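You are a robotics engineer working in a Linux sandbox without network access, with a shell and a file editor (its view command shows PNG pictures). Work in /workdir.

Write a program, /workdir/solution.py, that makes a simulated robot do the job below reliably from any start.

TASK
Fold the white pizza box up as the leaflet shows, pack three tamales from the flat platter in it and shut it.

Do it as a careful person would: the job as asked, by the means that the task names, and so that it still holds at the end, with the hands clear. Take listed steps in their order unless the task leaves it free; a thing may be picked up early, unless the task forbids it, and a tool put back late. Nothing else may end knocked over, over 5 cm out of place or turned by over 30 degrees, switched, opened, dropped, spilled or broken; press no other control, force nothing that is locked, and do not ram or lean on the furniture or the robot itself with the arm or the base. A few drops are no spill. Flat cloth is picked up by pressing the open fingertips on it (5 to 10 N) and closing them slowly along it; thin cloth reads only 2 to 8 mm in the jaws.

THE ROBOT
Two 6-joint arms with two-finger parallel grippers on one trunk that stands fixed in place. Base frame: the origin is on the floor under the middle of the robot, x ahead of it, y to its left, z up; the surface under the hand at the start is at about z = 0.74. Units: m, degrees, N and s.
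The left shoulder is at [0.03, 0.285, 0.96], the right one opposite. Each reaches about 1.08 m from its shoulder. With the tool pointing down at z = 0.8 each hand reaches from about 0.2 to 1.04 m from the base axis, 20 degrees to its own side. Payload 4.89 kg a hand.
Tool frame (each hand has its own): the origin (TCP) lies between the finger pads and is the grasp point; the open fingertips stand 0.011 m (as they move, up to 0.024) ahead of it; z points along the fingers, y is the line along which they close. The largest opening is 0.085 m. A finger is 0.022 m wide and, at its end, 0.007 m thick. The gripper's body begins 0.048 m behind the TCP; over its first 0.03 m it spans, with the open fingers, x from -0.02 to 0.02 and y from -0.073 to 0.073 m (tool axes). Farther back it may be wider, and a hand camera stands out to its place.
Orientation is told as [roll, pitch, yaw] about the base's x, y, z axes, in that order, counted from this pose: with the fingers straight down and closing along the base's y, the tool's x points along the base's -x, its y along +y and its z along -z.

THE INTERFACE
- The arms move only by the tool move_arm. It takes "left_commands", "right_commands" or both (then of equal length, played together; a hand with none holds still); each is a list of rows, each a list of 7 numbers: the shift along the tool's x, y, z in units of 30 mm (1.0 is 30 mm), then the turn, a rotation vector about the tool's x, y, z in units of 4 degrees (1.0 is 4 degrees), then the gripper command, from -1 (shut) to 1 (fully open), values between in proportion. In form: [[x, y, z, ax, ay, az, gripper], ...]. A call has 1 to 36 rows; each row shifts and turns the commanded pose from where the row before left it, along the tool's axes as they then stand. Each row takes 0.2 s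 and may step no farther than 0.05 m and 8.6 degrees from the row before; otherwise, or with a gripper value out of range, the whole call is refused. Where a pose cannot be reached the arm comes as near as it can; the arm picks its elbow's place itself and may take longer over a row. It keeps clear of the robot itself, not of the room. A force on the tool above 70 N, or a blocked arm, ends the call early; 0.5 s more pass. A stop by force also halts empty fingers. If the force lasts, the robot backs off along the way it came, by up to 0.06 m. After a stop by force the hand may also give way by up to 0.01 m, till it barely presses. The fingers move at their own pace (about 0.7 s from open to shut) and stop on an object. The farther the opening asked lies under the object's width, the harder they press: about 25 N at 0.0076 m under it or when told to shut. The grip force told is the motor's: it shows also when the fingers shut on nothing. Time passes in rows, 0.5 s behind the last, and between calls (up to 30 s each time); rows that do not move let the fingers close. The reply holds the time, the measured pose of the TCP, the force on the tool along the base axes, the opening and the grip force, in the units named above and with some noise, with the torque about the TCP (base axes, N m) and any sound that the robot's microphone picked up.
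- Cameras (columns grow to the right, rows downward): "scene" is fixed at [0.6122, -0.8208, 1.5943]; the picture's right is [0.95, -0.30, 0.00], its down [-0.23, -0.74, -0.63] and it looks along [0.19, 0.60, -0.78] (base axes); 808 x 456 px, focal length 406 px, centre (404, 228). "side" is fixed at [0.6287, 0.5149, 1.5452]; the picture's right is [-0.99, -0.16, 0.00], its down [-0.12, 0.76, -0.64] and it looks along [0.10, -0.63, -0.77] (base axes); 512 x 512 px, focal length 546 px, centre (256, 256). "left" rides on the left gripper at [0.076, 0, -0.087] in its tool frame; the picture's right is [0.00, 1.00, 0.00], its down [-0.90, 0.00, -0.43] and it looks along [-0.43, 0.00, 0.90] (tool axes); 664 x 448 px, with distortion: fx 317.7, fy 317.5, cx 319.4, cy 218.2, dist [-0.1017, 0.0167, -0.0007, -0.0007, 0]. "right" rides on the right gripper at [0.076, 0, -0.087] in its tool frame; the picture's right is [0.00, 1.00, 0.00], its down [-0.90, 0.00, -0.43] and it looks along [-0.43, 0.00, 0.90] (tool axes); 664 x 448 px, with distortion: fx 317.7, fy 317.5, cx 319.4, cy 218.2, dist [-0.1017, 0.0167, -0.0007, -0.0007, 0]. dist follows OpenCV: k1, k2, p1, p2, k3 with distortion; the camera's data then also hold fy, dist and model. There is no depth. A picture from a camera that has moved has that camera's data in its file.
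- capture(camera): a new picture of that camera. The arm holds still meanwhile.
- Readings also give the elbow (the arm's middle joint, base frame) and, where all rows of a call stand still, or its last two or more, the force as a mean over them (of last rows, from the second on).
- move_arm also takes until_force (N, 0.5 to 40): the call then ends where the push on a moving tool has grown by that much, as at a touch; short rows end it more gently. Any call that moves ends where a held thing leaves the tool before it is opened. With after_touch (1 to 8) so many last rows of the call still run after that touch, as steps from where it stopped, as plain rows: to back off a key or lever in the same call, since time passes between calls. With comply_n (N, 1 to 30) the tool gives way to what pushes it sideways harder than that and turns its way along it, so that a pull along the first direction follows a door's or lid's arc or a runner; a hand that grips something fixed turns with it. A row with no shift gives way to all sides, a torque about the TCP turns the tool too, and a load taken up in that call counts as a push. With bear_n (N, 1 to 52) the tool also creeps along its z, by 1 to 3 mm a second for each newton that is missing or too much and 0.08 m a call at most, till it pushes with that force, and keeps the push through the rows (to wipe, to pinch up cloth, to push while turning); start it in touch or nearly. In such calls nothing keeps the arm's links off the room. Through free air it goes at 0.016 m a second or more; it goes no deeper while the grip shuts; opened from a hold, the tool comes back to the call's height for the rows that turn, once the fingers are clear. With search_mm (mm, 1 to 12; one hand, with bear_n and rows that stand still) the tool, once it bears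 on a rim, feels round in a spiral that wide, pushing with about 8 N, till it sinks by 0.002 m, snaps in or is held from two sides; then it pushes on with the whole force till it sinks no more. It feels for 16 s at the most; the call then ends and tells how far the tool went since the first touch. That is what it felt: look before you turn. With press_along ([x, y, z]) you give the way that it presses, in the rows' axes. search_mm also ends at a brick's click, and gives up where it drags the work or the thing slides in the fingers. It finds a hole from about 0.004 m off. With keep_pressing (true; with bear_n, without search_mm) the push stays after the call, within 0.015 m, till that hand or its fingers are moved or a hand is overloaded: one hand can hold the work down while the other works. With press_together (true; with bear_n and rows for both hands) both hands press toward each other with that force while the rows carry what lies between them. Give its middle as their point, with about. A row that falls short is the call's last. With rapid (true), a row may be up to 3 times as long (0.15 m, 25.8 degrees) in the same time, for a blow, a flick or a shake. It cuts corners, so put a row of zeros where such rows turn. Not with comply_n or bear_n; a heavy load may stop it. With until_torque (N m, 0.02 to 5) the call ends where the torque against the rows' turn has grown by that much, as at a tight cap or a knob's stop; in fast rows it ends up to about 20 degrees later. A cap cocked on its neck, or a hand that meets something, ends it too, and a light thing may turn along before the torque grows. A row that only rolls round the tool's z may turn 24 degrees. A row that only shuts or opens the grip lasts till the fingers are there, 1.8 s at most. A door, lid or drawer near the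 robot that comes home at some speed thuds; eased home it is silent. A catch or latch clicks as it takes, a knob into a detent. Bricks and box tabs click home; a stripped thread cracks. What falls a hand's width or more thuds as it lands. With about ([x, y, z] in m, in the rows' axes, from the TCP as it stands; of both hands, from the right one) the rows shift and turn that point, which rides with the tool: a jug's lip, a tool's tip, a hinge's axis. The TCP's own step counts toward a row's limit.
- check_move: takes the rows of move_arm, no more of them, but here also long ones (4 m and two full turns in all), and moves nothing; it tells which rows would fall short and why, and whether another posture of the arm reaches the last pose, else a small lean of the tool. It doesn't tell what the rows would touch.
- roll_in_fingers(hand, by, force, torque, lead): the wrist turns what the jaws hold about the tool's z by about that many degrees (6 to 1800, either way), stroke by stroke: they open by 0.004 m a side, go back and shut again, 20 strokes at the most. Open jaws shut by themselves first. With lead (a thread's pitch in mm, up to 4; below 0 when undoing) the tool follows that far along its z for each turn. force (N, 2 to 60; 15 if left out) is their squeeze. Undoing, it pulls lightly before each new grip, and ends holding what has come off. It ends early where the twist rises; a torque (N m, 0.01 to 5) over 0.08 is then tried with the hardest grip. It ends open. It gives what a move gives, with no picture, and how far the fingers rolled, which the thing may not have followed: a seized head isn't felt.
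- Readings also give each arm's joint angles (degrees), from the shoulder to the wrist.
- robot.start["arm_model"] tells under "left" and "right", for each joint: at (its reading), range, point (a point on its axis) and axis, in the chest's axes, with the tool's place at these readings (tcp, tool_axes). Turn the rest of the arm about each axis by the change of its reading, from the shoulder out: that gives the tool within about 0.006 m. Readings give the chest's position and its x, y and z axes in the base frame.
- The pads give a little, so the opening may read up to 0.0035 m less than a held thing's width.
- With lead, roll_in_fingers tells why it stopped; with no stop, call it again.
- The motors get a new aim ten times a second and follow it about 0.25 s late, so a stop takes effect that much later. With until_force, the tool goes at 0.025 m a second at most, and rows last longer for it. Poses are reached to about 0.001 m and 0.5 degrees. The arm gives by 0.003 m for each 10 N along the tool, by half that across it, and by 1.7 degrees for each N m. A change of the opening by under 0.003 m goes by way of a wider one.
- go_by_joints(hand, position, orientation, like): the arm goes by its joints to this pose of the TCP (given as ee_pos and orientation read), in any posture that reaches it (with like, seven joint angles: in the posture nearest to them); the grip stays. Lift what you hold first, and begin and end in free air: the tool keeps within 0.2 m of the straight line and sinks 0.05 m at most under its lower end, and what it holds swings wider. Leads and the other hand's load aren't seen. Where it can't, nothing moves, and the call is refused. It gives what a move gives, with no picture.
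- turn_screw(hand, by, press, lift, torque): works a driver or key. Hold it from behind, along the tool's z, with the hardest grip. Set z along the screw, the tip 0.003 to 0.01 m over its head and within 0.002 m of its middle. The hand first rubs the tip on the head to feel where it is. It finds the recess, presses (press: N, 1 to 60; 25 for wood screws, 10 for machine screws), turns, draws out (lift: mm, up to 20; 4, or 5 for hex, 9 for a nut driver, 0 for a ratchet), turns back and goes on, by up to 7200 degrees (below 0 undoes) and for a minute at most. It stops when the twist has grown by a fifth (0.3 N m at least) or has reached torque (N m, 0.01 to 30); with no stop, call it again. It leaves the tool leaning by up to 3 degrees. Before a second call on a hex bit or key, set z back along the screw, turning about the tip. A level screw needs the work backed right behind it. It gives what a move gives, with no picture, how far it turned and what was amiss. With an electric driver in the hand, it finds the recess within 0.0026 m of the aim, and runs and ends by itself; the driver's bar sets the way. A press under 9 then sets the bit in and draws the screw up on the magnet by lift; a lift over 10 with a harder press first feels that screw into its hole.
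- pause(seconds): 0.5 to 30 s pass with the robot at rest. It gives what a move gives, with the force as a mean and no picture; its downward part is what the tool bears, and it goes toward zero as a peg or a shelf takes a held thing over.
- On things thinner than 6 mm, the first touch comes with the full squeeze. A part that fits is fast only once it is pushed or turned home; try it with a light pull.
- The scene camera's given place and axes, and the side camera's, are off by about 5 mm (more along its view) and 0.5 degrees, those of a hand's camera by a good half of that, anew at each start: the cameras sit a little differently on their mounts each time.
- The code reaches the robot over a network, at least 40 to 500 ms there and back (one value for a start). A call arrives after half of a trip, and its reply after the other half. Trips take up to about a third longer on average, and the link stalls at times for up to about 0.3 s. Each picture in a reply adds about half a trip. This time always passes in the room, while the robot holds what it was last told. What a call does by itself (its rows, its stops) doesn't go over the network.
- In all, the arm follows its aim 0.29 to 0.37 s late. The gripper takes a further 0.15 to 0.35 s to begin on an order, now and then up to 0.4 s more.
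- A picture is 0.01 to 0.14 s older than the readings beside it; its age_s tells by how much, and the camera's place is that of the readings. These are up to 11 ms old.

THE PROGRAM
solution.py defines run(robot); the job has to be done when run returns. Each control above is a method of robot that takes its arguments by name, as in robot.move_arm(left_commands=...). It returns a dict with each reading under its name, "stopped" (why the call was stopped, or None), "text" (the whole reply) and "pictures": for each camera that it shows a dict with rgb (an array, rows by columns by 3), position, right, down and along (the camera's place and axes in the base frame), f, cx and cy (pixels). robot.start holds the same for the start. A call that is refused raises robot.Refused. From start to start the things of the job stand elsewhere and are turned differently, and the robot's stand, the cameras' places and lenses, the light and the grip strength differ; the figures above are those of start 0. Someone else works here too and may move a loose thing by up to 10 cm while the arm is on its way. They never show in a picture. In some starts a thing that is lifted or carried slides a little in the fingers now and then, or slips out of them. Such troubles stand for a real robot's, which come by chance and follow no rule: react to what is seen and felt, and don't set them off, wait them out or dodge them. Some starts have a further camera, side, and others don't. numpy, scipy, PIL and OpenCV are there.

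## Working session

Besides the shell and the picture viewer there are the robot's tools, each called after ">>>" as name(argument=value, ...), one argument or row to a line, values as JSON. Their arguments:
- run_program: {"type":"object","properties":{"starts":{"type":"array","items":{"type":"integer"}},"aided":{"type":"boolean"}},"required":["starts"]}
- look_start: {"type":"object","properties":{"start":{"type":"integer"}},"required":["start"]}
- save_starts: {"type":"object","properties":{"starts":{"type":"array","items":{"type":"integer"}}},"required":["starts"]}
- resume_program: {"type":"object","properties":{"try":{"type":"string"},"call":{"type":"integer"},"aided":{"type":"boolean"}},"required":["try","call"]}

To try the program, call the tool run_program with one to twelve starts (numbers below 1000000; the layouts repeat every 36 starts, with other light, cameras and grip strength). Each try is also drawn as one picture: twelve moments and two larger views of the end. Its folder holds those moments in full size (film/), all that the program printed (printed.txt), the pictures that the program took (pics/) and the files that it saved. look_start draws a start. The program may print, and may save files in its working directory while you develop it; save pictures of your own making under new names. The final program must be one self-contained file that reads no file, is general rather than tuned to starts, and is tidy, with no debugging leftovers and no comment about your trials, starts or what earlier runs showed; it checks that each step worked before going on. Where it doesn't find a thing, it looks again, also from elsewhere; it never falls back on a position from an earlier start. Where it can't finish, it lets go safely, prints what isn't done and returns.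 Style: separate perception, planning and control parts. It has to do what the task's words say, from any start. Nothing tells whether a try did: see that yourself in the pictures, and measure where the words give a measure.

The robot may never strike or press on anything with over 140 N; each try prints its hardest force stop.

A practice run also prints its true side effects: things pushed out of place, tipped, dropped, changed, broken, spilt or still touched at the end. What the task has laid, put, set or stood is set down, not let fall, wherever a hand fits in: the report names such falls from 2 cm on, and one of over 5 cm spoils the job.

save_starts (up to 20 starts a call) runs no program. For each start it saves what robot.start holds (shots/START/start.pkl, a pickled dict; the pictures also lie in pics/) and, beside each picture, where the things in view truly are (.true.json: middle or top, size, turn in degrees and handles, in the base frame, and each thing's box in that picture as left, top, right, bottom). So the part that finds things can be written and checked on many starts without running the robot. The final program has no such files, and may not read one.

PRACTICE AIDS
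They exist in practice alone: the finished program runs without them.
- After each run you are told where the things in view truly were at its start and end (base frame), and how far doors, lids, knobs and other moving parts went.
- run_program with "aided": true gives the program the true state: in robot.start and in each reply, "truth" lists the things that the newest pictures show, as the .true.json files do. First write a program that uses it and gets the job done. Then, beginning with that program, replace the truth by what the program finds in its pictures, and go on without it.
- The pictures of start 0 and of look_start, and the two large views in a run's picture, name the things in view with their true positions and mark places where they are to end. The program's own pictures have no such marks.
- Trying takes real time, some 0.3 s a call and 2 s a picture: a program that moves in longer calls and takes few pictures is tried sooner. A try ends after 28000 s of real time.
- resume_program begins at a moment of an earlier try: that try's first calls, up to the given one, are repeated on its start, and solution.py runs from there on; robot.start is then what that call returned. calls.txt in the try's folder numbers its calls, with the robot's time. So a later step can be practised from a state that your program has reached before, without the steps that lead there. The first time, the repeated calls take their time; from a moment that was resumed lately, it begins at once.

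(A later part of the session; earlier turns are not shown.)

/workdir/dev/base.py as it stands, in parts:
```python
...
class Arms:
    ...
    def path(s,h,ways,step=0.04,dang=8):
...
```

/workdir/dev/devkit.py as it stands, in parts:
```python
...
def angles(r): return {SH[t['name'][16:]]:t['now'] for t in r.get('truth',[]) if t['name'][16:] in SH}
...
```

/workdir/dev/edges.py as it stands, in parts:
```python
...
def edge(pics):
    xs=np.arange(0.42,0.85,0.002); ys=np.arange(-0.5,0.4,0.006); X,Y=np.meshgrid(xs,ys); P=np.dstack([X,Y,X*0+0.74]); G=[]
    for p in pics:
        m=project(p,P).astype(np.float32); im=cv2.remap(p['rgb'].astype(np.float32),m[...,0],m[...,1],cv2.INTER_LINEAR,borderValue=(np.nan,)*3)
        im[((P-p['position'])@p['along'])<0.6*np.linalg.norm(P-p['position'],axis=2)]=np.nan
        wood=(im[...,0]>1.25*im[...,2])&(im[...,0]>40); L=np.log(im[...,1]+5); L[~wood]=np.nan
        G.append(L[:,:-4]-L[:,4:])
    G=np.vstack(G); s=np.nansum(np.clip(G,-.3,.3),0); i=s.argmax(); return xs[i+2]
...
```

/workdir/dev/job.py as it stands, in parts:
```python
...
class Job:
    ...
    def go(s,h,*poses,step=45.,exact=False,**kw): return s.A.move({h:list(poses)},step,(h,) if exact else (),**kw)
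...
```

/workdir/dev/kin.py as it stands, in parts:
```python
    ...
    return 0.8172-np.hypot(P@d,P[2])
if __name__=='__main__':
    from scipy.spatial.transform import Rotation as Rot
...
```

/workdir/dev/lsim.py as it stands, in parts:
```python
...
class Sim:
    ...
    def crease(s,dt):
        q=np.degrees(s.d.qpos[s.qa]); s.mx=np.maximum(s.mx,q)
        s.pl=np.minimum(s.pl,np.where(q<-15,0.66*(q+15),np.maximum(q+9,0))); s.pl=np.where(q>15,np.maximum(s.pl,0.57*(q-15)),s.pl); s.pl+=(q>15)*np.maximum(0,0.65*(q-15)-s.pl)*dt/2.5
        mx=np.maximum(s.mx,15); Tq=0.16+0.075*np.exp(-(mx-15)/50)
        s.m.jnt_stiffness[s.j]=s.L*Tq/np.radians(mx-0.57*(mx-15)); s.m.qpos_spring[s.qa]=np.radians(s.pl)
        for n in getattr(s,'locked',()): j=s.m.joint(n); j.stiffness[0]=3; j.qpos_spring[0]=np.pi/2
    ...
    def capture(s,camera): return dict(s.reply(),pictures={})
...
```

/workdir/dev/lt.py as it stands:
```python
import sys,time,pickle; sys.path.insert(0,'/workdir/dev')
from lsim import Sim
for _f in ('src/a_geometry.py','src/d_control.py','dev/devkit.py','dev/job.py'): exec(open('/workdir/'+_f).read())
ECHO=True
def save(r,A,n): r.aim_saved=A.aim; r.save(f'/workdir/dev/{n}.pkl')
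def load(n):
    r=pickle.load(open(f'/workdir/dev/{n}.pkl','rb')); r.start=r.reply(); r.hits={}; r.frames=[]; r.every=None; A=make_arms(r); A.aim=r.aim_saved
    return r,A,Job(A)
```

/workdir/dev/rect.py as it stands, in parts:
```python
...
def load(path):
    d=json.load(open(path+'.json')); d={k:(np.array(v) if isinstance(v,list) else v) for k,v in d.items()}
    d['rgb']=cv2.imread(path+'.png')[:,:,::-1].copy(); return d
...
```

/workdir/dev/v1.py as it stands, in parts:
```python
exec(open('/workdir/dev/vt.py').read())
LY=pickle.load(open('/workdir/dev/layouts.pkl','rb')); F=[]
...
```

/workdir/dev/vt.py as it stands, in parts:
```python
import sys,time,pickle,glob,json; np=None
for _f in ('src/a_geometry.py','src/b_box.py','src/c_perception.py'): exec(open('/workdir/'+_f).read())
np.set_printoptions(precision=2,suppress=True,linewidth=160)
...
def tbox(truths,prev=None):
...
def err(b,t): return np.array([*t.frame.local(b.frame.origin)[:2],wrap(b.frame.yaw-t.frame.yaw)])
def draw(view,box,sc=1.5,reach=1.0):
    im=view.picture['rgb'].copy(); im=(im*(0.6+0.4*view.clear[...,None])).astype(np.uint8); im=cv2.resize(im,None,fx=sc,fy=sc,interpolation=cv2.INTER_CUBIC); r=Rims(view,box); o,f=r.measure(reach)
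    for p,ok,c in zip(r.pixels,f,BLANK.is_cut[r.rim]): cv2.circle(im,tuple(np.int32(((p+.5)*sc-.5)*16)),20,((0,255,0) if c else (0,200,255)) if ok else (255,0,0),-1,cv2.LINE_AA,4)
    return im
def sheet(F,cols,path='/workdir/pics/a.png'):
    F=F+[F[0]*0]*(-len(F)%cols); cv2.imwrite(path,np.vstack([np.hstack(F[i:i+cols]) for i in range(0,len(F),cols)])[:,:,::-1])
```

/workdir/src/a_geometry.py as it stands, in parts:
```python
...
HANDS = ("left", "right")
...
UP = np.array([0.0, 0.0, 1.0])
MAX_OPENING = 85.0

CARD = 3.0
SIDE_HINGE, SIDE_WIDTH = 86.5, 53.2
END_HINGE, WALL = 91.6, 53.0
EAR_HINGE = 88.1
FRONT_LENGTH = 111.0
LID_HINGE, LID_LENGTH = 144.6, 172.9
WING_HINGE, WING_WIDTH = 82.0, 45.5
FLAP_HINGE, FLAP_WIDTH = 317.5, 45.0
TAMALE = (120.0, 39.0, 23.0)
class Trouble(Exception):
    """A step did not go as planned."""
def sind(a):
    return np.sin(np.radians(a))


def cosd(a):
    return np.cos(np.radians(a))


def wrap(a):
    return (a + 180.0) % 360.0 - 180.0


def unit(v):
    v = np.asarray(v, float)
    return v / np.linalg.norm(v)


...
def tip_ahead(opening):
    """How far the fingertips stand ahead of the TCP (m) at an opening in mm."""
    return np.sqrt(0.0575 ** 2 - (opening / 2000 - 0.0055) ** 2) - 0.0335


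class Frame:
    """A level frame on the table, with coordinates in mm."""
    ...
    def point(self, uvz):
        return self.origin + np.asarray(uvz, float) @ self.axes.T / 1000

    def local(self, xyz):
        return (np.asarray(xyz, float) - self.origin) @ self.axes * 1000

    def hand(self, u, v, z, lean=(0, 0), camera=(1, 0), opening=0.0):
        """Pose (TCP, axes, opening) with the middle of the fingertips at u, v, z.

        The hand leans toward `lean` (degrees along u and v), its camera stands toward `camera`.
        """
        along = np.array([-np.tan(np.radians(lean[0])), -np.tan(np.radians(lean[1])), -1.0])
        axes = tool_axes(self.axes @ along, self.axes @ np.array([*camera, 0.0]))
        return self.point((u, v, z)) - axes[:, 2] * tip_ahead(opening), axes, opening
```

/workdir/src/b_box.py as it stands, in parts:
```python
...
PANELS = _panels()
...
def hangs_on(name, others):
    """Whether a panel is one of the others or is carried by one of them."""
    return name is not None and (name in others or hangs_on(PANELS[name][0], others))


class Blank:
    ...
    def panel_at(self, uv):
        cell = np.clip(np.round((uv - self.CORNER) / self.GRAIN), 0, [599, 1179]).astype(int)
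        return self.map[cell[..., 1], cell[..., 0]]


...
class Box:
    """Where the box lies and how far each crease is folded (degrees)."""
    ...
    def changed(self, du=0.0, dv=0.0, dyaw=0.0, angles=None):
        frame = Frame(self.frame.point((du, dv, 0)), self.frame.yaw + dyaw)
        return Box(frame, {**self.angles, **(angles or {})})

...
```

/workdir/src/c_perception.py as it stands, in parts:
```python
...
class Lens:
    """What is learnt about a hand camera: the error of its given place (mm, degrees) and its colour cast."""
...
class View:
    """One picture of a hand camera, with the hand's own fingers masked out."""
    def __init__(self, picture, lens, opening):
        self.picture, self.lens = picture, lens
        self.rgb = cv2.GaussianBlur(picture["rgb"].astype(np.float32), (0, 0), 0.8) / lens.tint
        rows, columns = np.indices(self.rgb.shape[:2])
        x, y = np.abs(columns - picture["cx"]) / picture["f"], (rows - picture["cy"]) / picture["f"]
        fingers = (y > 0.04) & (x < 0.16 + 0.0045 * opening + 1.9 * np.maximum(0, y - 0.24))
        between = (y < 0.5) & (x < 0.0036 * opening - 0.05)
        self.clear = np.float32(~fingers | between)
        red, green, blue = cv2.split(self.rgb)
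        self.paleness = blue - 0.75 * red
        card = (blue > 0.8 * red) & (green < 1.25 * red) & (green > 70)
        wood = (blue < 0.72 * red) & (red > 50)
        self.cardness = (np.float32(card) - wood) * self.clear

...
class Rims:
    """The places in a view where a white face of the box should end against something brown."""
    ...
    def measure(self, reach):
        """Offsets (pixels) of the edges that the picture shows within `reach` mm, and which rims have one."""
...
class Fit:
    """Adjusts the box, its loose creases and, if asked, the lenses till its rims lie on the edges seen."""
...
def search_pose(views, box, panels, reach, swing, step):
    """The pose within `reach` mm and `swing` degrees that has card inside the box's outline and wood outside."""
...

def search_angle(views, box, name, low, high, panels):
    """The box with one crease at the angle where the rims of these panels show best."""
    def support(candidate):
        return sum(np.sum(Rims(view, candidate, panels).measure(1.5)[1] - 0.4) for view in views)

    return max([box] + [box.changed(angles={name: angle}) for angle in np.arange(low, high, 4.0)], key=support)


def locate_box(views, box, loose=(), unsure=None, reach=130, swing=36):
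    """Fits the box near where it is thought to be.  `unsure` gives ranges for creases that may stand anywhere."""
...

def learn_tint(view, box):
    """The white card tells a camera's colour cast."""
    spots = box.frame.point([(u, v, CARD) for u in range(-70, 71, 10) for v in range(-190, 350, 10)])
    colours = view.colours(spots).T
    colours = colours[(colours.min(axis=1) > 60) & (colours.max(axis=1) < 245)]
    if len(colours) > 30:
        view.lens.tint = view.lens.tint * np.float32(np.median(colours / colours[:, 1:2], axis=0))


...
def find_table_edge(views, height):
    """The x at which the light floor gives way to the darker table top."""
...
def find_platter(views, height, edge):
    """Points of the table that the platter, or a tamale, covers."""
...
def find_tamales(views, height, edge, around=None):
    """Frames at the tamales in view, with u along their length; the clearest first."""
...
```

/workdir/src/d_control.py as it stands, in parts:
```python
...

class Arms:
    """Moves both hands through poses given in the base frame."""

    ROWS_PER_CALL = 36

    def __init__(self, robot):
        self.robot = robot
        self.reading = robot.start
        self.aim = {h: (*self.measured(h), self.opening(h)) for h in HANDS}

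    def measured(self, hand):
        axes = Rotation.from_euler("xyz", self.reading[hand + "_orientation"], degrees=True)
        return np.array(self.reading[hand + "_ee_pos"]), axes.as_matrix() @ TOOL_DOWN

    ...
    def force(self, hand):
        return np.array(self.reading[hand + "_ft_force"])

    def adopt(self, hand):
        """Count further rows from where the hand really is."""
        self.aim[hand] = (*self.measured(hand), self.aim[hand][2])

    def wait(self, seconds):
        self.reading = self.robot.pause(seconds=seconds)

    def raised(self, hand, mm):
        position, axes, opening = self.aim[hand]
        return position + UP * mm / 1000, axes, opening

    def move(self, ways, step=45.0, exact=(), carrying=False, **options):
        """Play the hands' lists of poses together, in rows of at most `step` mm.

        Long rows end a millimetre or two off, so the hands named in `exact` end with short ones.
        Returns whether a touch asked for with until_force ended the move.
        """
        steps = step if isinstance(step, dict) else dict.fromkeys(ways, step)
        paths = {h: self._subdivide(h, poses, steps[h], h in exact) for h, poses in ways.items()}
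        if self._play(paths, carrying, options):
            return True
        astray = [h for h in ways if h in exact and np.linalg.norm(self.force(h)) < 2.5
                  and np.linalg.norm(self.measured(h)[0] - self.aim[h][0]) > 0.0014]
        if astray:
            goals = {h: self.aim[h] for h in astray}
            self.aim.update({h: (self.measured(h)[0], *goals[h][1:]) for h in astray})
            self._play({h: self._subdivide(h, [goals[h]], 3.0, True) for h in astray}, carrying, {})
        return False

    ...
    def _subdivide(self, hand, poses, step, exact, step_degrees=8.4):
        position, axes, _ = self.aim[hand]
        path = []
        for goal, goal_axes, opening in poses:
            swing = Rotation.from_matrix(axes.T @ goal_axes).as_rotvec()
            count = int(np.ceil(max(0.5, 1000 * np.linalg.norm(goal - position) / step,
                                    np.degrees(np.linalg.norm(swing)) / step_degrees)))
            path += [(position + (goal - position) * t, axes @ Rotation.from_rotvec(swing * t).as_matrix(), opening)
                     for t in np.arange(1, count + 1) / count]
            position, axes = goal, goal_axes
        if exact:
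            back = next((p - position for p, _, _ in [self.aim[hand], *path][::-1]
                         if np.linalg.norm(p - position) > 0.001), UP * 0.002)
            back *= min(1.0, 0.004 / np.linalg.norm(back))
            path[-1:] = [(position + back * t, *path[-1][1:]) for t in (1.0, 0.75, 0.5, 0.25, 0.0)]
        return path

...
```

```bash
cd /workdir; cat > dev/v2.py <<'E'
exec(open('/workdir/dev/vt.py').read())
def looks(run):
    out=[]; prev=None
    for f in sorted(glob.glob(f'/workdir/runs/{run}/look_*.pkl')):
        o=pickle.load(open(f,'rb')); tag=f.split('look_')[1][:-4]; prev=tbox([r['truth'] for c,p,r in o],prev)
        op={'rolled':(45,0),'locked':(40,0),'pick':(60,0),'place':(38,0),'placed':(45,0),'lid':(40,40),'lidup':(10,40)}.get(tag[3:],(0,0))
        out.append((tag,o,prev,op))
    return out
def nm(n): return ''.join(map(str,n)).replace('1','+').replace('-+','-')
if __name__=='__main__':
  for run in sys.argv[1:]:
    L=looks(run); M={h:Lens() for h in HANDS}; mk=lambda l:[View(p,M[c],w) for (c,p,r),w in zip(l[1],l[3])]
    for v in mk(L[1]): learn_tint(v,L[1][2])
    g=Fit(mk(L[0])+mk(L[1]),L[0][2],lenses=M.values(),reaches=(8,5,3,2,1,1)); print(run,err(g.box,L[0][2]),g.share); F=[]
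    prev=L[0][2]
    for l in L:
        tag,o,T,op=l; V=mk(l); t0=time.time()
        ch={n:(-20 if n[0]=='ear' else 0,120) for n in PANELS if abs(T.angles[n]-prev.angles[n])>9}
        loose=[n for n,a in prev.angles.items() if abs(a)>3]
        f=locate_box(V,Box(prev.frame,{n:prev.angles[n] if n in ch else T.angles[n] for n in PANELS}),loose,ch)
        print(tag,err(f.box,T),f.found,f'{f.share:.2f} {f.doubt:.1f} {time.time()-t0:.2f}s',' '.join(f"{nm(n)}:{T.angles[n]:.0f}>{f.box.angles[n]:.0f}" for n in PANELS if n in ch or abs(f.box.angles[n]-T.angles[n])>3))
        prev=T
        if int(tag[:2]) in (8,10,13,14,32,36): F+=[draw(v,f.box,0.7) for v in V]
    sheet(F,4)
E
python3 dev/v2.py 028_start36
```

```text
028_start36 [0.7 0.1 0. ] 0.9065743944636678
01_dragged [0.69 0.12 0.01] 390 0.91 0.2 0.09s 
02_flank [ 0.7   0.17 -0.02] 398 0.90 0.2 0.12s 
03_lifted [ 0.42 -0.41 -0.04] 149 0.83 0.4 0.31s side+:22>22
04_flank [ 0.85 -0.28 -0.16] 238 0.93 0.2 0.38s side+:88>86 ear++:-23>0 ear+-:-23>-26
05_lifted [ 0.42 -0.09 -0.09] 150 0.85 0.3 0.54s side-:22>22
06_flanked [ 0.45 -0.01 -0.16] 304 0.91 0.3 0.86s side-:86>85 ear-+:-12>-12 ear--:-12>-12
07_ear [ 0.19  0.32 -0.09] 368 0.91 0.3 0.14s 
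08_eared [ 0.31 -0.39 -0.09] 254 0.89 0.4 0.70s ear++:90>90 ear-+:86>87
09_ear [ 0.98 -0.83 -0.08] 311 0.89 0.4 0.08s 
10_eared [ 1.25 -0.62 -0.28] 253 0.94 0.5 0.69s ear+-:91>92 ear--:87>88
11_front [ 1.39 -0.9  -0.14] 219 0.93 0.4 0.07s ear+-:91>94
12_raised [ 1.67 -0.73 -0.37] 81 0.77 1.0 0.41s front:11>11
13_rolled [ 0.6  -2.57 -0.41] 138 0.79 0.7 0.69s front:88>120 top:97>5 inner:41>71
14_locked [ 0.83  0.04 -0.19] 276 0.86 0.4 0.58s top:86>97 inner:93>92
15_flank [ 0.26  0.19 -0.07] 238 0.95 0.5 0.08s 
16_lifted [ 0.56 -0.34 -0.01] 91 0.71 0.9 0.22s wing+:20>21
17_flank [-0.18 -0.39 -0.17] 162 0.95 0.5 0.23s wing+:93>94
18_lifted [-0.03 -0.66 -0.25] 116 0.89 0.7 0.24s wing-:22>22
19_flanked [ 0.44  0.56 -0.14] 175 0.97 0.5 0.26s wing-:94>93
20_flap [ 0.77  0.03 -0.09] 167 0.96 0.7 0.08s 
21_flapped [ 0.34  0.31 -0.08] 126 0.84 0.9 0.23s flap:53>53
22_pick [ 0.96 -0.14 -0.07] 138 0.92 0.8 0.08s 
23_place [ 0.21  0.17 -0.15] 175 0.88 0.7 0.09s 
24_placed [ 0.15  0.48 -0.04] 192 0.90 0.7 0.10s 
25_pick [ 0.11 -0.29 -0.16] 131 0.92 1.8 0.13s front:90>86
26_place [-0.13  0.47 -0.11] 206 0.90 0.7 0.14s 
27_placed [ 0.29  0.39 -0.04] 223 0.93 0.6 0.16s 
28_pick [-0.16 -0.19 -0.21] 129 0.91 0.9 0.07s 
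29_place [ 0.32 -0.16 -0.  ] 225 0.89 0.7 0.11s 
30_placed [0.59 0.38 0.04] 248 0.94 0.7 0.18s 
31_lid [1.52 0.38 0.01] 173 0.63 0.8 0.56s 
32_lidup [1.65 3.16 0.45] 151 0.65 1.2 0.41s ear+-:90>85
33_lid60 [0.78 0.12 0.28] 89 0.44 1.3 0.61s back:90>0 lid:59>-1 ear+-:90>93
34_tucked [ 0.67 -0.47  0.16] 104 0.57 1.0 0.71s top:85>91 lid:82>99 flap:107>68
35_leftoff [ 0.68 -0.16  0.2 ] 110 0.74 1.4 0.59s flap:92>103 wing+:89>94
36_end [ 0.7  -0.15  0.04] 145 0.85 1.1 0.29s lid:94>92
```

```bash
cd /workdir; for r in runs/02[7-8]_start*; do echo "== $r"; grep -E "pinch|press[0-9]|\[over\]" $r/log.txt | sed -E 's/RS=[0-9]+ LS=[0-9]+ //; s/(RF|LF|RB|LB)=[0-9]+ //g; s/^#[0-9]+ [0-9]+s //' | cut -c1-110; done | head -80
```

```text
== runs/027_start0
[pinch 15.3] 686,-211,-177 FW=90 WT=74 IW=96 |L -2.0,4,-6 |R -3.0,-0.1,25
[pinch 12.6] 686,-211,-177 FW=90 WT=70 IW=104 |L -1.9,4,-5 |R -0.9,-0.9,26
[pinch 12.3] 686,-211,-177 FW=90 WT=69 IW=105 |L -0.2,6,-0.4 |R -2.3,-0.2,25
[over] 687,-215,-177 FW=90 WT=71 IW=109 |L -0.1,0.6,-0.7 |R -0.1,0.2,0.2
[press52 9.3] 687,-215,-177,t1 FW=90 WT=74 IW=107 |L 1.0,0.2,-4 |R -1.1,-0.9,15
[press45 9.5] 687,-215,-177 FW=90 WT=82 IW=99 |L 1.7,0.2,1.9 |R -5,-3,29 heard:click, click
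[press39 9.5] 687,-215,-177,t1 FW=90 WT=93 IW=87 |L 2.5,0.9,4 |R -8,-4,36
== runs/027_start108
[pinch 9.4] 685,-213,-178 FW=90 WT=70 IW=110 |L -1.4,6,-1.5 |R -2.4,1.0,24
[over] 685,-216,-178 FW=90 WT=71 IW=110 |L 0.3,-0.1,-0.6 |R 0.1,-0.3,-0.2
[press52 9.5] 685,-216,-178 FW=90 WT=80 IW=100 |L 0.9,0.6,0.0 |R -5,-2.5,13 heard:click, click
[press45 9.5] 685,-216,-178,t1 FW=90 WT=87 IW=94 |L 2.1,1.1,2.3 |R -6,-4,23
== runs/027_start36
[pinch 14.8] 681,-207,-179 FW=89 WT=75 IW=96 |L 2.8,0.3,-6 |R -4,1.9,28
[pinch 9.4] 682,-208,-179 FW=90 WT=71 IW=109 |L -2.3,5,-2.2 |R -1.7,0.4,26
[over] 683,-210,-179 FW=90 WT=71 IW=109 |L -0.3,0.6,-0.1 |R 0.1,-0.2,-0.2
[press52 9.4] 682,-210,-179,t1 FW=90 WT=72 IW=108 |L 2.1,-0.2,-5 |R -5,-1.5,17
[press45 9.4] 682,-210,-179 FW=90 WT=74 IW=106 |L 4,0.5,-2.6 |R -9,-2.6,28
[press39 9.8] 683,-210,-179 FW=90 WT=85 IW=96 |L 4,0.7,2.9 |R -8,-3,40 heard:click, click
[press33 9.8] 683,-210,-179,t1 FW=90 WT=94 IW=86 |L 4,1.8,6 |R -11,-2.5,50
== runs/027_start72
[pinch 13.8] 685,-211,-179 FW=90 WT=71 IW=102 |L -1.6,6,-6 |R -1.6,-1.8,24
[pinch 9.6] 685,-211,-179 FW=90 WT=69 IW=110 |L -3.0,9,-0.6 |R -0.8,-1.5,24
[over] 686,-214,-178 FW=90 WT=71 IW=109 |L 0.9,0.7,-1.0 |R -0.5,0.0,0.4
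[press52 9.1] 686,-214,-178 FW=90 WT=71 IW=109 |L 1.2,0.0,-4 |R -1.8,-0.5,16
[press45 9.1] 687,-214,-178 FW=90 WT=73 IW=107 |L -1.0,1.7,-0.1 |R -8,-4,29
[press39 9.5] 687,-214,-178,t1 FW=90 WT=82 IW=99 |L 1.9,0.5,4 |R -10,-3,40 heard:click, click
[press33 9.5] 687,-214,-178,t1 FW=90 WT=91 IW=90 |L 2.6,2.0,8 |R -13,-5,49
== runs/028_start0
[pinch 19.1] 685,-210,-178 FW=89 WT=87 IW=77 |L 2.1,-4,-3 |R -4,1.3,25
[pinch 18.2] 685,-209,-178 FW=89 WT=86 IW=79 |L -1.8,-1.8,-2.9 |R -3,3.0,25
[pinch 14.2] 685,-209,-178 FW=89 WT=74 IW=98 |L -2.4,1.9,-1.0 |R -2.5,2.2,25
[over] 687,-212,-178 FW=90 WT=71 IW=109 |L -0.8,-0.2,-0.8 |R -0.5,0.4,-0.4
[press52 9.0] 687,-212,-178,t1 FW=90 WT=72 IW=108 |L 1.1,0.2,-3 |R -0.4,-1.0,12
[press45 9.2] 687,-212,-178 FW=90 WT=83 IW=98 |L -2.0,1.2,-1.8 |R 1.6,-2.1,23 heard:click, click
[press39 9.2] 687,-212,-178,t1 FW=90 WT=92 IW=88 |L 1.6,0.6,2.6 |R -3,-3,32
== runs/028_start108
[pinch 13.1] 684,-211,-178 FW=90 WT=72 IW=101 |L -0.3,2.2,-2.3 |R -2.7,0.9,28
[pinch 9.0] 684,-212,-178 FW=90 WT=70 IW=110 |L -2.0,6,-2.4 |R -1.3,-1.6,26
[over] 685,-215,-178 FW=90 WT=70 IW=110 |L 0.9,-0.6,-0.8 |R -0.1,0.1,0.3
[press52 9.0] 685,-215,-178,t1 FW=90 WT=71 IW=109 |L 0.9,0.5,-4 |R -2.0,-1.8,16
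[press45 9.8] 685,-215,-178,t1 FW=90 WT=77 IW=104 |L -1.3,-0.1,1.2 |R -2.9,-2.9,26
[press39 9.8] 685,-214,-178,t1 FW=90 WT=82 IW=98 |L 2.3,1.6,4 |R -4,-4,36 heard:click, click
[press33 9.8] 685,-214,-178,t1 FW=90 WT=94 IW=86 |L 1.7,1.1,9 |R -7,-5,46
== runs/028_start36
[pinch 18.5] 680,-208,-179 FW=89 WT=86 IW=79 |L 0.5,-4,-0.6 |R -2.2,0.3,27
[pinch 15.7] 680,-208,-179 FW=89 WT=77 IW=93 |L 1.7,1.5,-3 |R -2.3,-1.0,29
[pinch 9.4] 680,-208,-179 FW=90 WT=71 IW=109 |L -1.3,3,0.0 |R -2.0,-0.7,28
[over] 681,-210,-179 FW=90 WT=72 IW=109 |L 0.1,0.3,0.0 |R -0.2,0.3,-0.1
[press52 9.7] 680,-210,-179,t1 FW=90 WT=80 IW=100 |L 0.4,-0.2,-1.9 |R -2.0,0.0,12 heard:click, click
[press45 9.7] 681,-210,-179 FW=90 WT=86 IW=95 |L -0.2,-0.4,2.9 |R -2.8,-0.7,23
== runs/028_start72
[pinch 17.9] 680,-207,-179 FW=89 WT=83 IW=83 |L 0.9,-3,-3 |R -3,0.1,26
[pinch 12.7] 680,-207,-179 FW=90 WT=71 IW=104 |L -1.0,4,-4 |R -3,-0.4,26
[pinch 10.2] 680,-207,-179 FW=90 WT=69 IW=110 |L 1.3,6,-0.7 |R -2.9,-0.7,25
[over] 680,-210,-179 FW=90 WT=70 IW=110 |L -0.2,0.0,-1.4 |R 0.4,0.4,-0.5
[press52 9.3] 680,-209,-179 FW=90 WT=71 IW=110 |L 2.6,1.0,-4 |R -1.6,0.1,11
[press45 9.3] 681,-210,-179 FW=90 WT=72 IW=109 |L 2.3,-0.1,-0.2 |R -5,0.3,25
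[press39 9.7] 681,-210,-179 FW=90 WT=81 IW=100 |L 1.7,0.8,6 |R -5,-1.6,37 heard:click, click
[press33 9.7] 681,-210,-179,t1 FW=90 WT=91 IW=90 |L 2.2,-0.1,8 |R -8,-2.4,47
```

View /workdir/pics/a.png

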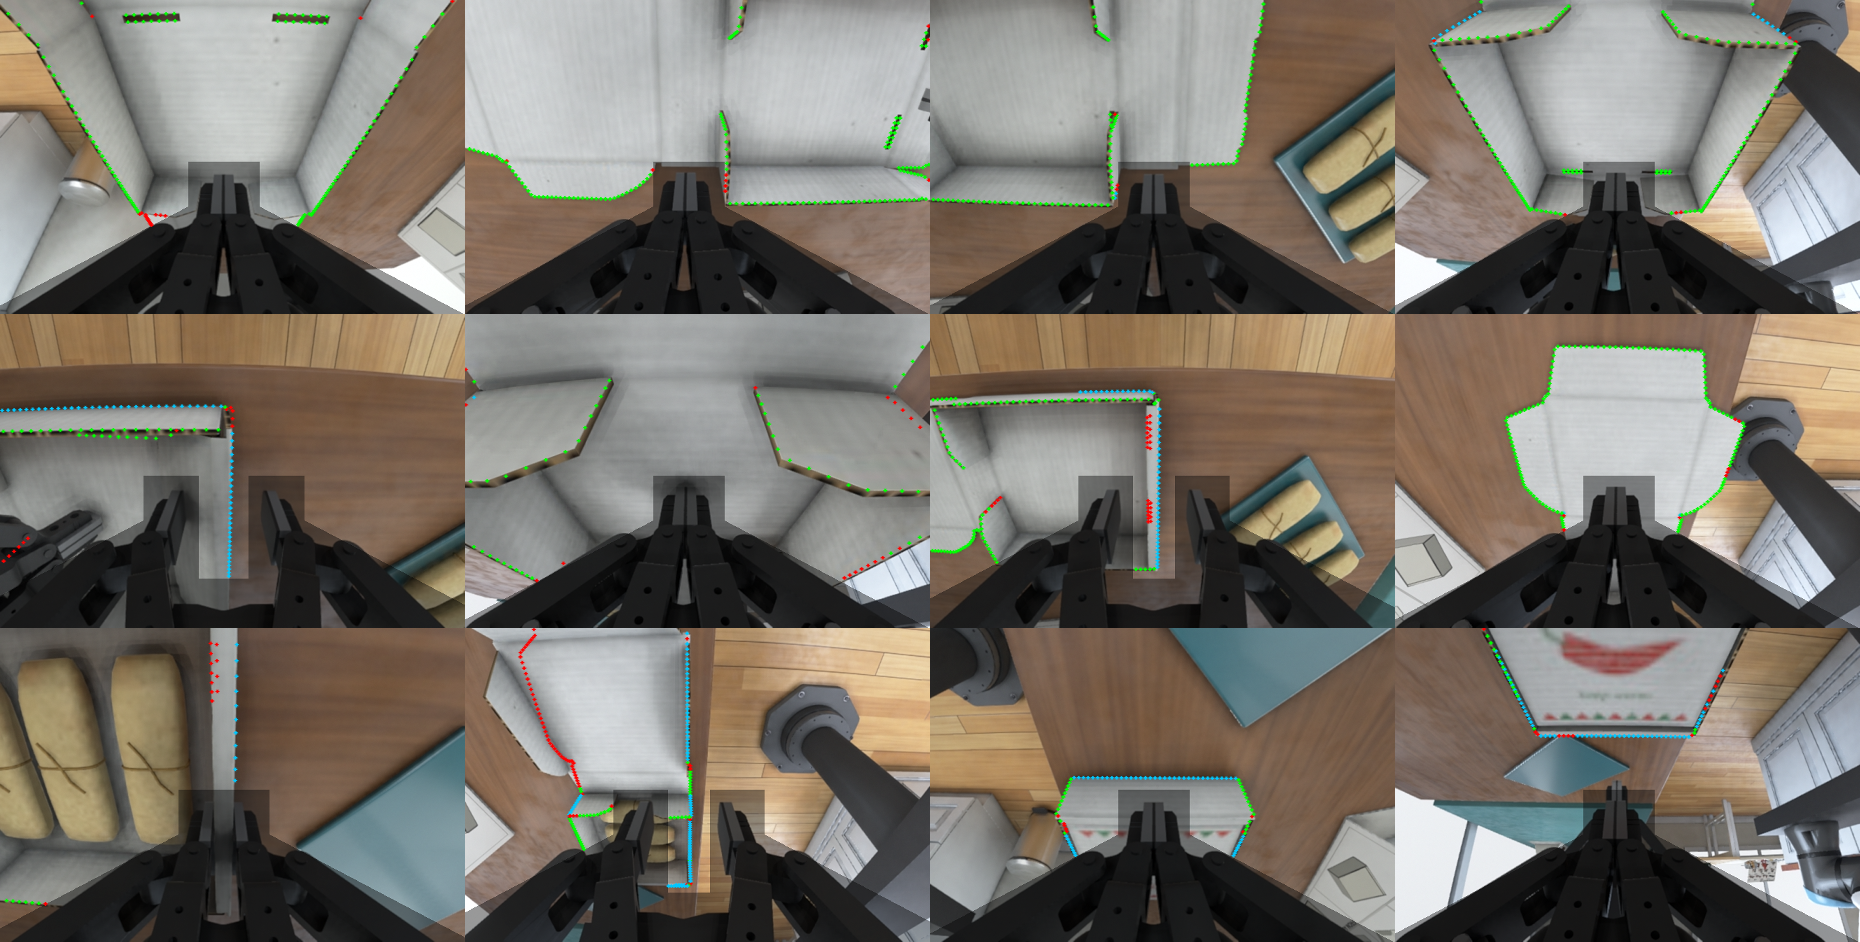

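```bash
cd /workdir; cp -r src old/src_$(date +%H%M); cp dev/job.py dev/devkit.py old/
python3 - <<'E'
p='src/a_geometry.py'; s=open(p).read()
s=s.replace('''        return self.point((u, v, z)) - axes[:, 2] * tip_ahead(opening), axes, opening

''','''        return self.point((u, v, z)) - axes[:, 2] * tip_ahead(opening), axes, opening

    def low_hand(self, u, v, z, lean=(0, 0), camera=(1, 0), opening=0.0):
        """Like hand, but with the lowest corner of the fingertips at height z."""
        tilt = np.abs(self.hand(u, v, z, lean, camera)[1][2])
        return self.hand(u, v, z + HALF_FINGER * tilt[0] + (FINGER_THICK + opening / 2) * tilt[1], lean, camera, opening)

    def toward(self, other, share, turn_share=None):
        """The frame that share of the way to another one."""
        return Frame(self.origin + (other.origin - self.origin) * share,
                     self.yaw + wrap(other.yaw - self.yaw) * (share if turn_share is None else turn_share))

    def is_near(self, other, mm, degrees):
        return np.linalg.norm(self.local(other.origin)[:2]) < mm and abs(wrap(other.yaw - self.yaw)) < degrees
''')
s=s.replace('''MAX_OPENING = 85.0
''','''MAX_OPENING, HALF_FINGER, FINGER_THICK = 85.0, 11.0, 7.0
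NOMINAL_HEIGHT = 0.74
''')
s=s.replace('''def wrap(a):''','''def heading(a):
    return np.array([cosd(a), sind(a)])


def wrap(a):''')
open(p,'w').write(s)

p='src/c_perception.py'; s=open(p).read()
a=s.index('def search_angle'); b=s.index('def learn_tint')
s=s[:a]+'''def search_angles(views, box, choices):
    """The box folded as the one of the choices says whose panels' rims show best."""
    panels = [name for name in PANELS if hangs_on(name, choices[0])]

    def support(candidate):
        return sum(np.sum(Rims(view, candidate, panels).measure(1.5)[1] - 0.4) for view in views)

    return max([box] + [box.changed(angles=angles) for angles in choices], key=support)


def locate_box(views, box, loose=(), unsure=(), reach=130, swing=36):
    """Fits the box near where it is thought to be.  `unsure` holds lists of the ways in which creases may stand."""
    unknown = {name for choices in unsure for name in choices[0]}
    sure = [name for name in PANELS if not hangs_on(name, unknown)]
    fit = Fit(views, box, loose, sure)
    for searches in ([(16, 4, 4)], [(reach, swing, 18), (24, 6, 6)]):
        if fit.share > 0.8 and fit.doubt < 2:
            break
        start = box
        for search in searches:
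            start = search_pose(views, start, sure, *search)
        fit = max(fit, Fit(views, start, loose, sure), key=lambda f: f.found * f.share)
    if not unsure:
        return fit
    box = fit.box
    for choices in unsure:
        box = search_angles(views, box, choices)
    return Fit(views, box, [name for name in PANELS if name in {*loose, *unknown}], reaches=(3, 2, 1))


def sweep(name, low, high):
    return [{name: angle} for angle in np.arange(low, high, 4.0)]


'''+s[b:]
s+='''

class Eyes:
    """Keeps track of the box, the table and the platter through the hand cameras."""

    def __init__(self, robot, arms):
        self.robot, self.arms = robot, arms
        self.lenses = {hand: Lens() for hand in HANDS}
        self.box = self.edge = self.platter = None
        self.unsure, self.fixed = [], set()

    @property
    def height(self):
        return self.box.frame.origin[2]

    def take(self, hands=HANDS):
        return [View(self.robot.capture(camera=hand)["pictures"][hand], self.lenses[hand], self.arms.opening(hand))
                for hand in hands]

    def discover(self):
        """Finds the flat blank anywhere on the table; returns the views, with their colour cast taken out."""
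        self.lenses = {hand: Lens() for hand in HANDS}
        views = self.take()
        self.box = locate_box(views, Box(Frame([0.8, -0.12, NOMINAL_HEIGHT], 180)), reach=290, swing=180).box
        for view in views:
            learn_tint(view, self.box)
        views = [View(view.picture, view.lens, view.opening) for view in views]
        self.calibrate(views)
        self.edge = find_table_edge(views, self.height)
        self.platter = find_platter(views, self.height, self.edge)
        return views

    def calibrate(self, views, height=None):
        """Learns where the cameras sit from views of the blank at rest."""
        frame = Frame([*self.box.frame.origin[:2], height or self.height], self.box.frame.yaw)
        fit = Fit(views, Box(frame), lenses=self.lenses.values(), reaches=(8, 5, 3, 2, 1, 1))
        if fit.share < 0.8 or fit.found < 100:
            raise Trouble("the views of the flat box don't agree")
        self.box = fit.box

    def expect(self, angles=None, unsure=(), frame=None):
        """Notes what a move should do to the box, and which creases may then stand otherwise."""
        self.box = Box(frame or self.box.frame, {**self.box.angles, **(angles or {})})
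        self.unsure = list(unsure)

    def track(self, views, **search):
        loose = [name for name, angle in self.box.angles.items() if abs(angle) > 5 and name not in self.fixed]
        fit = locate_box(views, self.box, loose, self.unsure, **search)
        if fit.share < 0.5 or fit.doubt > 2.5:
            raise Trouble("the box isn't seen clearly")
        self.box, self.unsure = fit.box, []
'''
s=s.replace("self.picture, self.lens = picture, lens","self.picture, self.lens, self.opening = picture, lens, opening")
open(p,'w').write(s)
E
git mv 2>/dev/null; mv src/d_control.py src/e_control.py; ln -sf e_control.py src/d_control.py; rm src/d_control.py; sed -i "s#src/d_control.py#src/e_control.py#" dev/lt.py
cat > src/d_planning.py <<'E'


# ======================================================================== planning

ARM_BASES = {"left": np.array([0.06, 0.42, 0.96]), "right": np.array([0.06, -0.42, 0.96])}
HOVER = 80.0
TAMALE_SLOTS = (-43.0, 8.0, 59.0)


def reach_to_spare(hand, pose):
    """How much farther (mm) the arm could stretch at a pose."""
    position, axes, _ = pose
    wrist = position - axes[:, 2] * 0.242 - ARM_BASES[hand]
    plane = np.arctan2(wrist[1], wrist[0]) + np.sign(ARM_BASES[hand][1]) * np.arcsin(0.1333 / np.hypot(*wrist[:2]))
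    ahead = np.array([np.cos(plane), np.sin(plane), 0.0])
    link = unit(np.cross(np.cross(UP, ahead), axes[:, 2]))
    joint = wrist - 0.0997 * link * np.sign(link @ ahead)
    return 1000 * (0.8172 - np.hypot(joint @ ahead, joint[2]))


def reaching_lean(hand, poses_with, leans):
    """The first of the leans with which the hand reaches all its poses."""
    for lean in leans:
        if min(reach_to_spare(hand, pose) for pose in poses_with(lean)) > 8:
            return lean
    raise Trouble(f"out of the {hand} hand's reach")


def overview(number=0, box_y=-0.2):
    """Poses from which the left camera sees the platter and the right one the box; each number gives others."""
    x, y, lean = ((0.72, 0.2, 8), (0.76, 0.08, -8), (0.76, 0.33, -8))[number % 3]
    room = Frame([0, 0, NOMINAL_HEIGHT], 0)
    return {"left": room.hand(1000 * x, 1000 * y, 370, (lean, 0), (-1, 0), MAX_OPENING),
            "right": room.hand(1000 * x, 1000 * min(box_y - 0.05, y - 0.33), 370, (lean, 0), (-1, 0), MAX_OPENING)}


def side_views(frame):
    """Poses from which the two cameras look at the flat blank from opposite ends."""
    room = Frame([0.72, frame.point((0, 80, 0))[1], frame.origin[2]], 0)
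    return {hand: room.hand(0, 160 * side, 270, (0, 0), (0, side), MAX_OPENING) for hand, side in zip(HANDS, (1, -1))}


def way_out(hand, pose):
    """Back along the fingers, then out to the hand's own side and up."""
    position, axes, opening = pose
    side = np.sign(ARM_BASES[hand][1])
    way = [pose]
    if position[2] < NOMINAL_HEIGHT + 0.26:
        backed = [(position - axes[:, 2] * mm / 1000, axes, opening) for mm in (75, 50, 25)]
        way = [next((pose for pose in backed if reach_to_spare(hand, pose) > 3), pose)]
        way.append((way[0][0] + (-0.05, 0.08 * side, 0.06), axes, opening))
    y = way[-1][0][1]
    return way + [(np.array([0.66, np.clip(y, 0.15, 0.45) if side > 0 else np.clip(y, -0.65, -0.3), 1.08]), axes, opening)]


def work_place(frame, edge, platter, is_locked):
    """Where the box is folded: square to the table, its near side over the edge, in both hands' reach."""
    near = Plan(frame).near
    areas = [(-120, 120, -140, 400), (-165, 165, 140, 330)] if is_locked else \
            [(-110, 110, -240, 400), (-165, 165, -180, 330), (35 * near - 40, 35 * near + 40, -300, 0)]
    for y in np.arange(-0.235 if near < 0 else -0.08 if is_locked else -0.165, -0.3, -0.005):
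        place = Frame([edge + 0.1, y, frame.origin[2]], 90 + 90 * near)
        u, v, _ = place.local(platter).T
        if not any(np.any((u0 < u) & (u < u1) & (v0 < v) & (v < v1)) for u0, u1, v0, v1 in areas):
            break
    return place


def next_stop(frame, goal, platter):
    """Where to slide the box next: to the goal or, if it would brush the platter, away from that first."""
    def brushed(stop):
        frames = [a.toward(b, t) for a, b in ((frame, stop), (stop, goal)) for t in np.linspace(0.1, 1, 10)]
        return sum(np.sum(BLANK.panel_at(f.local(platter)[:, :2] * 0.97) >= 0) for f in frames)

    stops = [Frame(frame.origin + (dx, dy, 0), frame.yaw) for dx, dy in ((0, -0.03), (-0.03, -0.03), (0, -0.06))]
    best = min(stops, key=brushed)
    return best if brushed(best) + 10 < brushed(frame.toward(goal, 0.5)) else goal


class Plan:
    """The hands' poses for the steps of the job, with the box where it now lies."""

    def __init__(self, frame):
        self.frame = frame
        self.near = 1 if frame.axes[0, 0] < 0 else -1
        self.front_hand, self.lid_hand = HANDS[::self.near]
        self.homeward = (self.near, 0)

    def hand_at(self, end):
        return self.lid_hand if end > 0 else self.front_hand

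    def leans(self, hand, lean=(0, 0)):
        toward_base = unit(self.frame.local(ARM_BASES[hand])[:2])
        return [lean + toward_base * extra for extra in range(0, 31, 3)]

    def holder(self, hand, v, lean, u=0.0, frames=()):
        """Gives the pose of a hand that holds the card down at u, v, for any height of its fingertips."""
        def pose(z, frame=self.frame, tilt=None):
            tilt = chosen if tilt is None else tilt
            spot = (u, v) + np.tan(np.radians(tilt)) * max(0.0, z - CARD)
            return frame.low_hand(*spot, z, tilt, (0, np.sign(lean)))

        chosen = reaching_lean(hand, lambda tilt: [pose(z, f, tilt) for z in (HOVER, -20) for f in (self.frame, *frames)],
                               self.leans(hand, (0, lean)))
        return pose

    def draggers(self, edge, goal):
        """Holders on the floor and on the lid, both well over the table."""
        def across(v):
            return np.clip((self.frame.point((0, v, 0))[0] - edge - 0.06) * 1000, -50, 0) * self.near

        return {hand: self.holder(hand, v, lean, across(v), [goal])
                for hand, v, lean in ((self.front_hand, -30, -24), (self.lid_hand, 205, 15))}

    def ear_way(self, side, end, peak):
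        """Round behind an ear, in with it to `peak` degrees, and back out."""
        def way(lean):
            poses = []
            for angle in [*np.arange(-20, peak - 8, 20), peak, 120, 100, 80, 60]:
                standoff = 1.5 + HALF_FINGER * abs(cosd(angle)) + 9 * abs(sind(angle)) + 18 * (angle < 0)
                spot = ((SIDE_HINGE + 1, EAR_HINGE) + 42 * heading(angle + 90) + standoff * heading(angle)) * (side, end)
                inside = np.clip((angle - 100) / 40, 0, 1)
                tilt = lean - (inside * side * max(0, 10 + side * lean[0]), 0)
                poses.append((*(spot - np.tan(np.radians(tilt)) * 12 * (1 - inside)), 22 - 13 * inside, tilt))
            poses = [(*poses[0][:2], HOVER, poses[0][3]), *poses, (*poses[-1][:2], HOVER, poses[-1][3])]
            return [self.frame.hand(*pose, self.homeward) for pose in poses]

        poses = way(reaching_lean(self.hand_at(end), way, self.leans(self.hand_at(end))))
        return poses[:-5], poses[-5:]

    def roller(self, v, z, lean=0.0, opening=45.0):
        """The front hand with the outside of its inner fingertip at v, z; the other finger backs the wall."""
        spot = (v, z) - (opening / 2 + FINGER_THICK) * heading(lean)
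        return self.frame.hand(35 * self.near, *spot, (0, -lean), self.homeward, opening)

    def front_way(self):
        """Under the lifted front, up with it, and over to roll its inner wall down."""
        def under(angle, radius, lean, opening):
            return self.roller(*((-END_HINGE, 0) + radius * heading(180 - angle)), lean, opening)

        approach = [under(28, FRONT_LENGTH + 28, 20, 0), under(6, FRONT_LENGTH + 12, 40, 0)]
        rise = [under(a, np.interp(a, (45, 89), (92, 100)), np.interp(a, (45, 89), (40, 0)), np.interp(a, (35, 75), (0, 45)))
                for a in (7, *range(12, 85, 6), 89)]
        roll = [self.roller(-93 + (53 - a / 5) * sind(a), 55 + (53 - a / 5) * cosd(a) + 1.5 * sind(a))
                for a in range(10, 91, 10)]
        tuck = [self.roller(v, z) for v, z in ((-58, 50), (-59, 44), (-61, 38), (-63, 30))]
        return approach, rise, [self.roller(-93, 105)], roll + tuck

    def astride_front(self, opening, z, across=35.0, v=-88.2):
        return self.frame.hand(across * self.near, v, z, camera=self.homeward, opening=opening)

    def over_front(self, z, v=-86.0):
        return self.frame.hand(-62 * self.near, v, z, (-5 * self.near, 29), (0, 1))

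    def parked(self, hand):
        """Beyond the hand's own end of the box, looking at it."""
        end = 1 if hand == self.lid_hand else -1
        return self.frame.hand(0, 50 + 290 * end, 150, (0, 10 * end), (0, end))

    def astride_wing(self, angle, opening, back=0.0):
        """The lid hand over the near wing, with the lid raised by `angle` about the floor's edge."""
        lean = 45 - angle
        spot = ((END_HINGE, 1.5) + heading(angle) * (148 + min(1.5, angle / 6)) + heading(angle + 90) * 24
                + heading(90 - lean) * back)
        inward = 4 * cosd(45) / cosd(lean)
        return self.frame.hand((WING_HINGE - 1.6 - back * 0.05) * self.near, *spot, (-inward * self.near, lean), (0, 1), opening)

    def behind(self, v, z):
        return self.frame.hand(0, v, z, (0, 40), (0, 1))

    def on_lid(self, back, lid, radius):
        """The lid hand on the outside of the lid, `radius` from its crease, for these angles of back wall and lid."""
        slope = back + lid
        standoff = 1.5 + HALF_FINGER * abs(sind(slope - 140))
        return self.behind(*((END_HINGE, 1.5) + WALL * heading(back) + radius * heading(slope) + standoff * heading(slope - 90)))

    def backstop(self, gap, z=35.0):
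        return self.behind(END_HINGE + 1.5 + HALF_FINGER * cosd(40) + gap, z)

    def on_flap(self, lid, flap, dv=0.0, dz=0.0):
        """The front hand on the outside of the flap, with the back wall upright."""
        slope = 90 + lid + flap
        spot = ((END_HINGE, WALL + 1.5) + LID_LENGTH * heading(90 + lid) + 24 * heading(slope)
                + 1.5 * heading(slope - 90) - HALF_FINGER * heading(16) + (dv, dz))
        return self.frame.hand(0, *spot, (0, -16), (0, -1))

    def slot(self, v):
        return Frame(self.frame.point((0, v, 0)), self.frame.yaw + 90 - 90 * self.near)


class Fold:
    """Poses for lifting a flat panel by its edge and folding it over, while the other hand holds the card down."""

    def __init__(self, plan, panel):
        self.frame = plan.frame
        if panel in ("front", "flap"):
            end = 1 if panel == "flap" else -1
            self.crease, self.width, v, lean = (FLAP_HINGE, FLAP_WIDTH, 215, -28) if end > 0 else (END_HINGE, FRONT_LENGTH, 15, 24)
            self.outward = self.camera = np.array([0, end])
            self.middle = self.along = np.zeros(2)
            self.pusher, self.holding = plan.hand_at(end), plan.hand_at(-end)
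        else:
            self.crease, self.width, middle = (SIDE_HINGE, SIDE_WIDTH, 0) if panel[0] == "side" else (WING_HINGE, WING_WIDTH, 238)
            self.outward, self.camera = np.array([panel[1], 0]), plan.homeward
            self.middle, self.along = np.array([0, middle]), np.array([0, plan.near])
            self.pusher, self.holding = "right", "left"
            v, lean = middle - 35 * plan.near, -28 * plan.near
        self.holder = plan.holder(self.holding, v, lean)

    def pose(self, out, z, along=0.0):
        """The pushing finger with its side `out` mm outside of the crease."""
        spot = self.middle + self.outward * (self.crease + out + HALF_FINGER) + self.along * along
        return self.frame.hand(*spot, z, camera=self.camera)

    def beside(self, z):
        return self.pose(self.width + 7, z)

    def lift_way(self, edge):
        """Press against the cut edge, carry it up by friction, and let it go."""
        is_long = self.width > 100
        radius, top = self.width - (5.5 if is_long else 8), 54 if is_long else 56
        depth = -6 if self.pose(radius - HALF_FINGER, 0)[0][0] < edge - 0.008 else -2
        lift = [self.pose(self.width + 4, depth)]
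        lift += [self.pose(radius * cosd(a), depth + radius * sind(a)) for a in np.linspace(0, top, 9)]
        if is_long:
            return lift, [self.pose(self.width - 22, 0.75 * self.width), self.pose(self.width + 12, 60)]
        return lift, [self.pose(self.width - 12, self.width - 7, 15), self.pose(self.width + 10, 28, 35)]

    def fold_way(self, peak):
        """In under the lifted edge, over to `peak` degrees, and back."""
        height = min(32, self.width - 15)

        def over(angle):
            return self.pose(*((0, 1.5) + (height + 2) * heading(angle) + 1.5 * heading(angle - 90)), 35)

        there = [self.pose(self.width + 10, 28, 35), self.pose(self.width + 6, 3, 35)]
        there += [self.pose(self.width * cosd(a) + 1.5 * sind(a), np.clip(self.width * sind(a) - 15, 3, height), 35)
                  for a in range(20, 91, 10)]
        there += [over(a) for a in np.linspace(90, peak, 8)[1:]]
        back = [over(a) for a in (140, 120, 100, 75) if 0.6 * peak < a < peak]
        return there, back + [self.pose(30, 40, 35), self.pose(40, HOVER, 35)]


class Grip:
    """Poses of the left hand for taking a tamale and laying it down elsewhere, leaning only as reach demands."""

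    def __init__(self, tamale, slot):
        toward_base = tamale.local(ARM_BASES["left"])[:2]
        self.tamale = Frame(tamale.origin, tamale.yaw + 180 * (toward_base[0] < 0))
        side = np.sign(toward_base[0] * toward_base[1])
        leans = sorted(((along, side * across) for along in range(0, 34, 3) for across in range(0, 25, 3)),
                       key=lambda lean: lean[0] + 3 * abs(lean[1]))
        self.lean = reaching_lean("left", lambda lean: [self.taking(z, 0, lean) for z in (10, HOVER)]
                                  + [self.laying(slot, z, 0, lean) for z in (10, HOVER)], leans)

    def taking(self, z, opening, lean=None):
        """The fingers, if shut on the tamale, would reach down to z."""
        return (*self.tamale.low_hand(0, 0, z, lean or self.lean, opening=TAMALE[1])[:2], opening)

    def laying(self, slot, z, opening, lean=None):
        return (*slot.low_hand(0, 0, z, (min(25, (lean or self.lean)[0]), 0), opening=TAMALE[1])[:2], opening)
E
cat > src/f_job.py <<'E'


# ========================================================================= the job

LOCKED = {"front": 90, "top": 92, "inner": 88, ("side", 1): 90, ("side", -1): 90, ("ear", 1, -1): 90, ("ear", -1, -1): 90}
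FRONT_ANYHOW = [{"front": a, "top": c, "inner": c} for a in range(0, 93, 4) for c in range(0, 91, 10)]
LID_ANYHOW = ([{"back": b, "lid": 0} for b in range(0, 70, 3)]
              + [{"back": b, "lid": a} for b in range(40, 91, 10) for a in range(12, 97, 4)])


class Job:
    """The steps of the job.  Each one looks before it acts, checks what it did and can be taken again."""

    ATTEMPTS = 5

    def __init__(self, robot):
        self.robot = robot
        self.arms = Arms(robot)
        self.eyes = Eyes(robot, self.arms)
        self.is_surveyed = self.is_locked = False
        self.carried = None

    @property
    def plan(self):
        return Plan(self.eyes.box.frame)

    def angle(self, name):
        return self.eyes.box.angles[name]

    def steps(self):
        return [
            ("finding the box", self.survey),
            ("folding up the near side", lambda: self.fold(("side", self.plan.near), 161, 81)),
            ("folding up the far side", lambda: self.fold(("side", -self.plan.near), 161, 81)),
            ("folding in the back ears", lambda: self.fold_ears(1)),
            ("folding in the front ears", lambda: self.fold_ears(-1)),
            ("locking the front wall", self.lock_front),
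            ("folding up the near wing", lambda: self.fold(("wing", self.plan.near), 165, 90)),
            ("folding up the far wing", lambda: self.fold(("wing", -self.plan.near), 165, 90)),
            ("folding up the flap", lambda: self.fold("flap", 92, 38)),
            ("packing the first tamale", lambda: self.pack(1)),
            ("packing the second tamale", lambda: self.pack(2)),
            ("packing the third tamale", lambda: self.pack(3)),
            ("shutting the box", self.shut),
        ]

    def do(self):
        """Returns the steps that aren't done."""
        steps = self.steps()
        for number, (words, step) in enumerate(steps):
            if not self.persist(words, step):
                return [words for words, _ in steps[number:]]
        return []

    def persist(self, words, step):
        for attempt in range(self.ATTEMPTS):
            try:
                if attempt:
                    self.let_go()
                    if self.is_surveyed:
                        self.look_over()
                    else:
                        self.arms.travel(overview(attempt))
                elif not self.is_surveyed:
                    self.arms.travel(overview())
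                step()
                return True
            except (Trouble, self.robot.Refused) as trouble:
                print(f"Trouble in {words}: {trouble}")
        return False

    def let_go(self):
        """Lays down what is carried, opens any pinch and takes both hands clear of the table."""
        arms = self.arms
        for hand in HANDS:
            arms.adopt(hand)
        if self.carried and arms.opening("left") > 25:
            grip, self.carried = self.carried, None
            arms.go("left", arms.raised("left", 25), grip.taking(HOVER, 0), step=20)
            self.lower(lambda z: grip.taking(z, 0))
            self.release()
        self.carried = None
        pinching = [hand for hand in HANDS if arms.aim[hand][2] + 1.5 < arms.opening(hand)]
        if pinching:
            arms.move({hand: [(*arms.aim[hand][:2], max(30, arms.opening(hand) + 8))] * 4 for hand in pinching})
        ways = {hand: way_out(hand, arms.aim[hand]) for hand in HANDS}
        arms.move({hand: way[:1] for hand, way in ways.items()}, step=15)
        arms.move({hand: way[1:] for hand, way in ways.items()})

    # ---- looking

    def survey(self):
        """Finds the blank and the table's edge and height, and learns where the cameras sit."""
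        arms, eyes = self.arms, self.eyes
        views = eyes.discover()
        arms.travel(side_views(eyes.box.frame))
        views += eyes.take()
        eyes.calibrate(views)
        plan = self.plan

        def feeler(z):
            return plan.frame.hand(20 * plan.near, 60 * plan.near, z, camera=plan.homeward)

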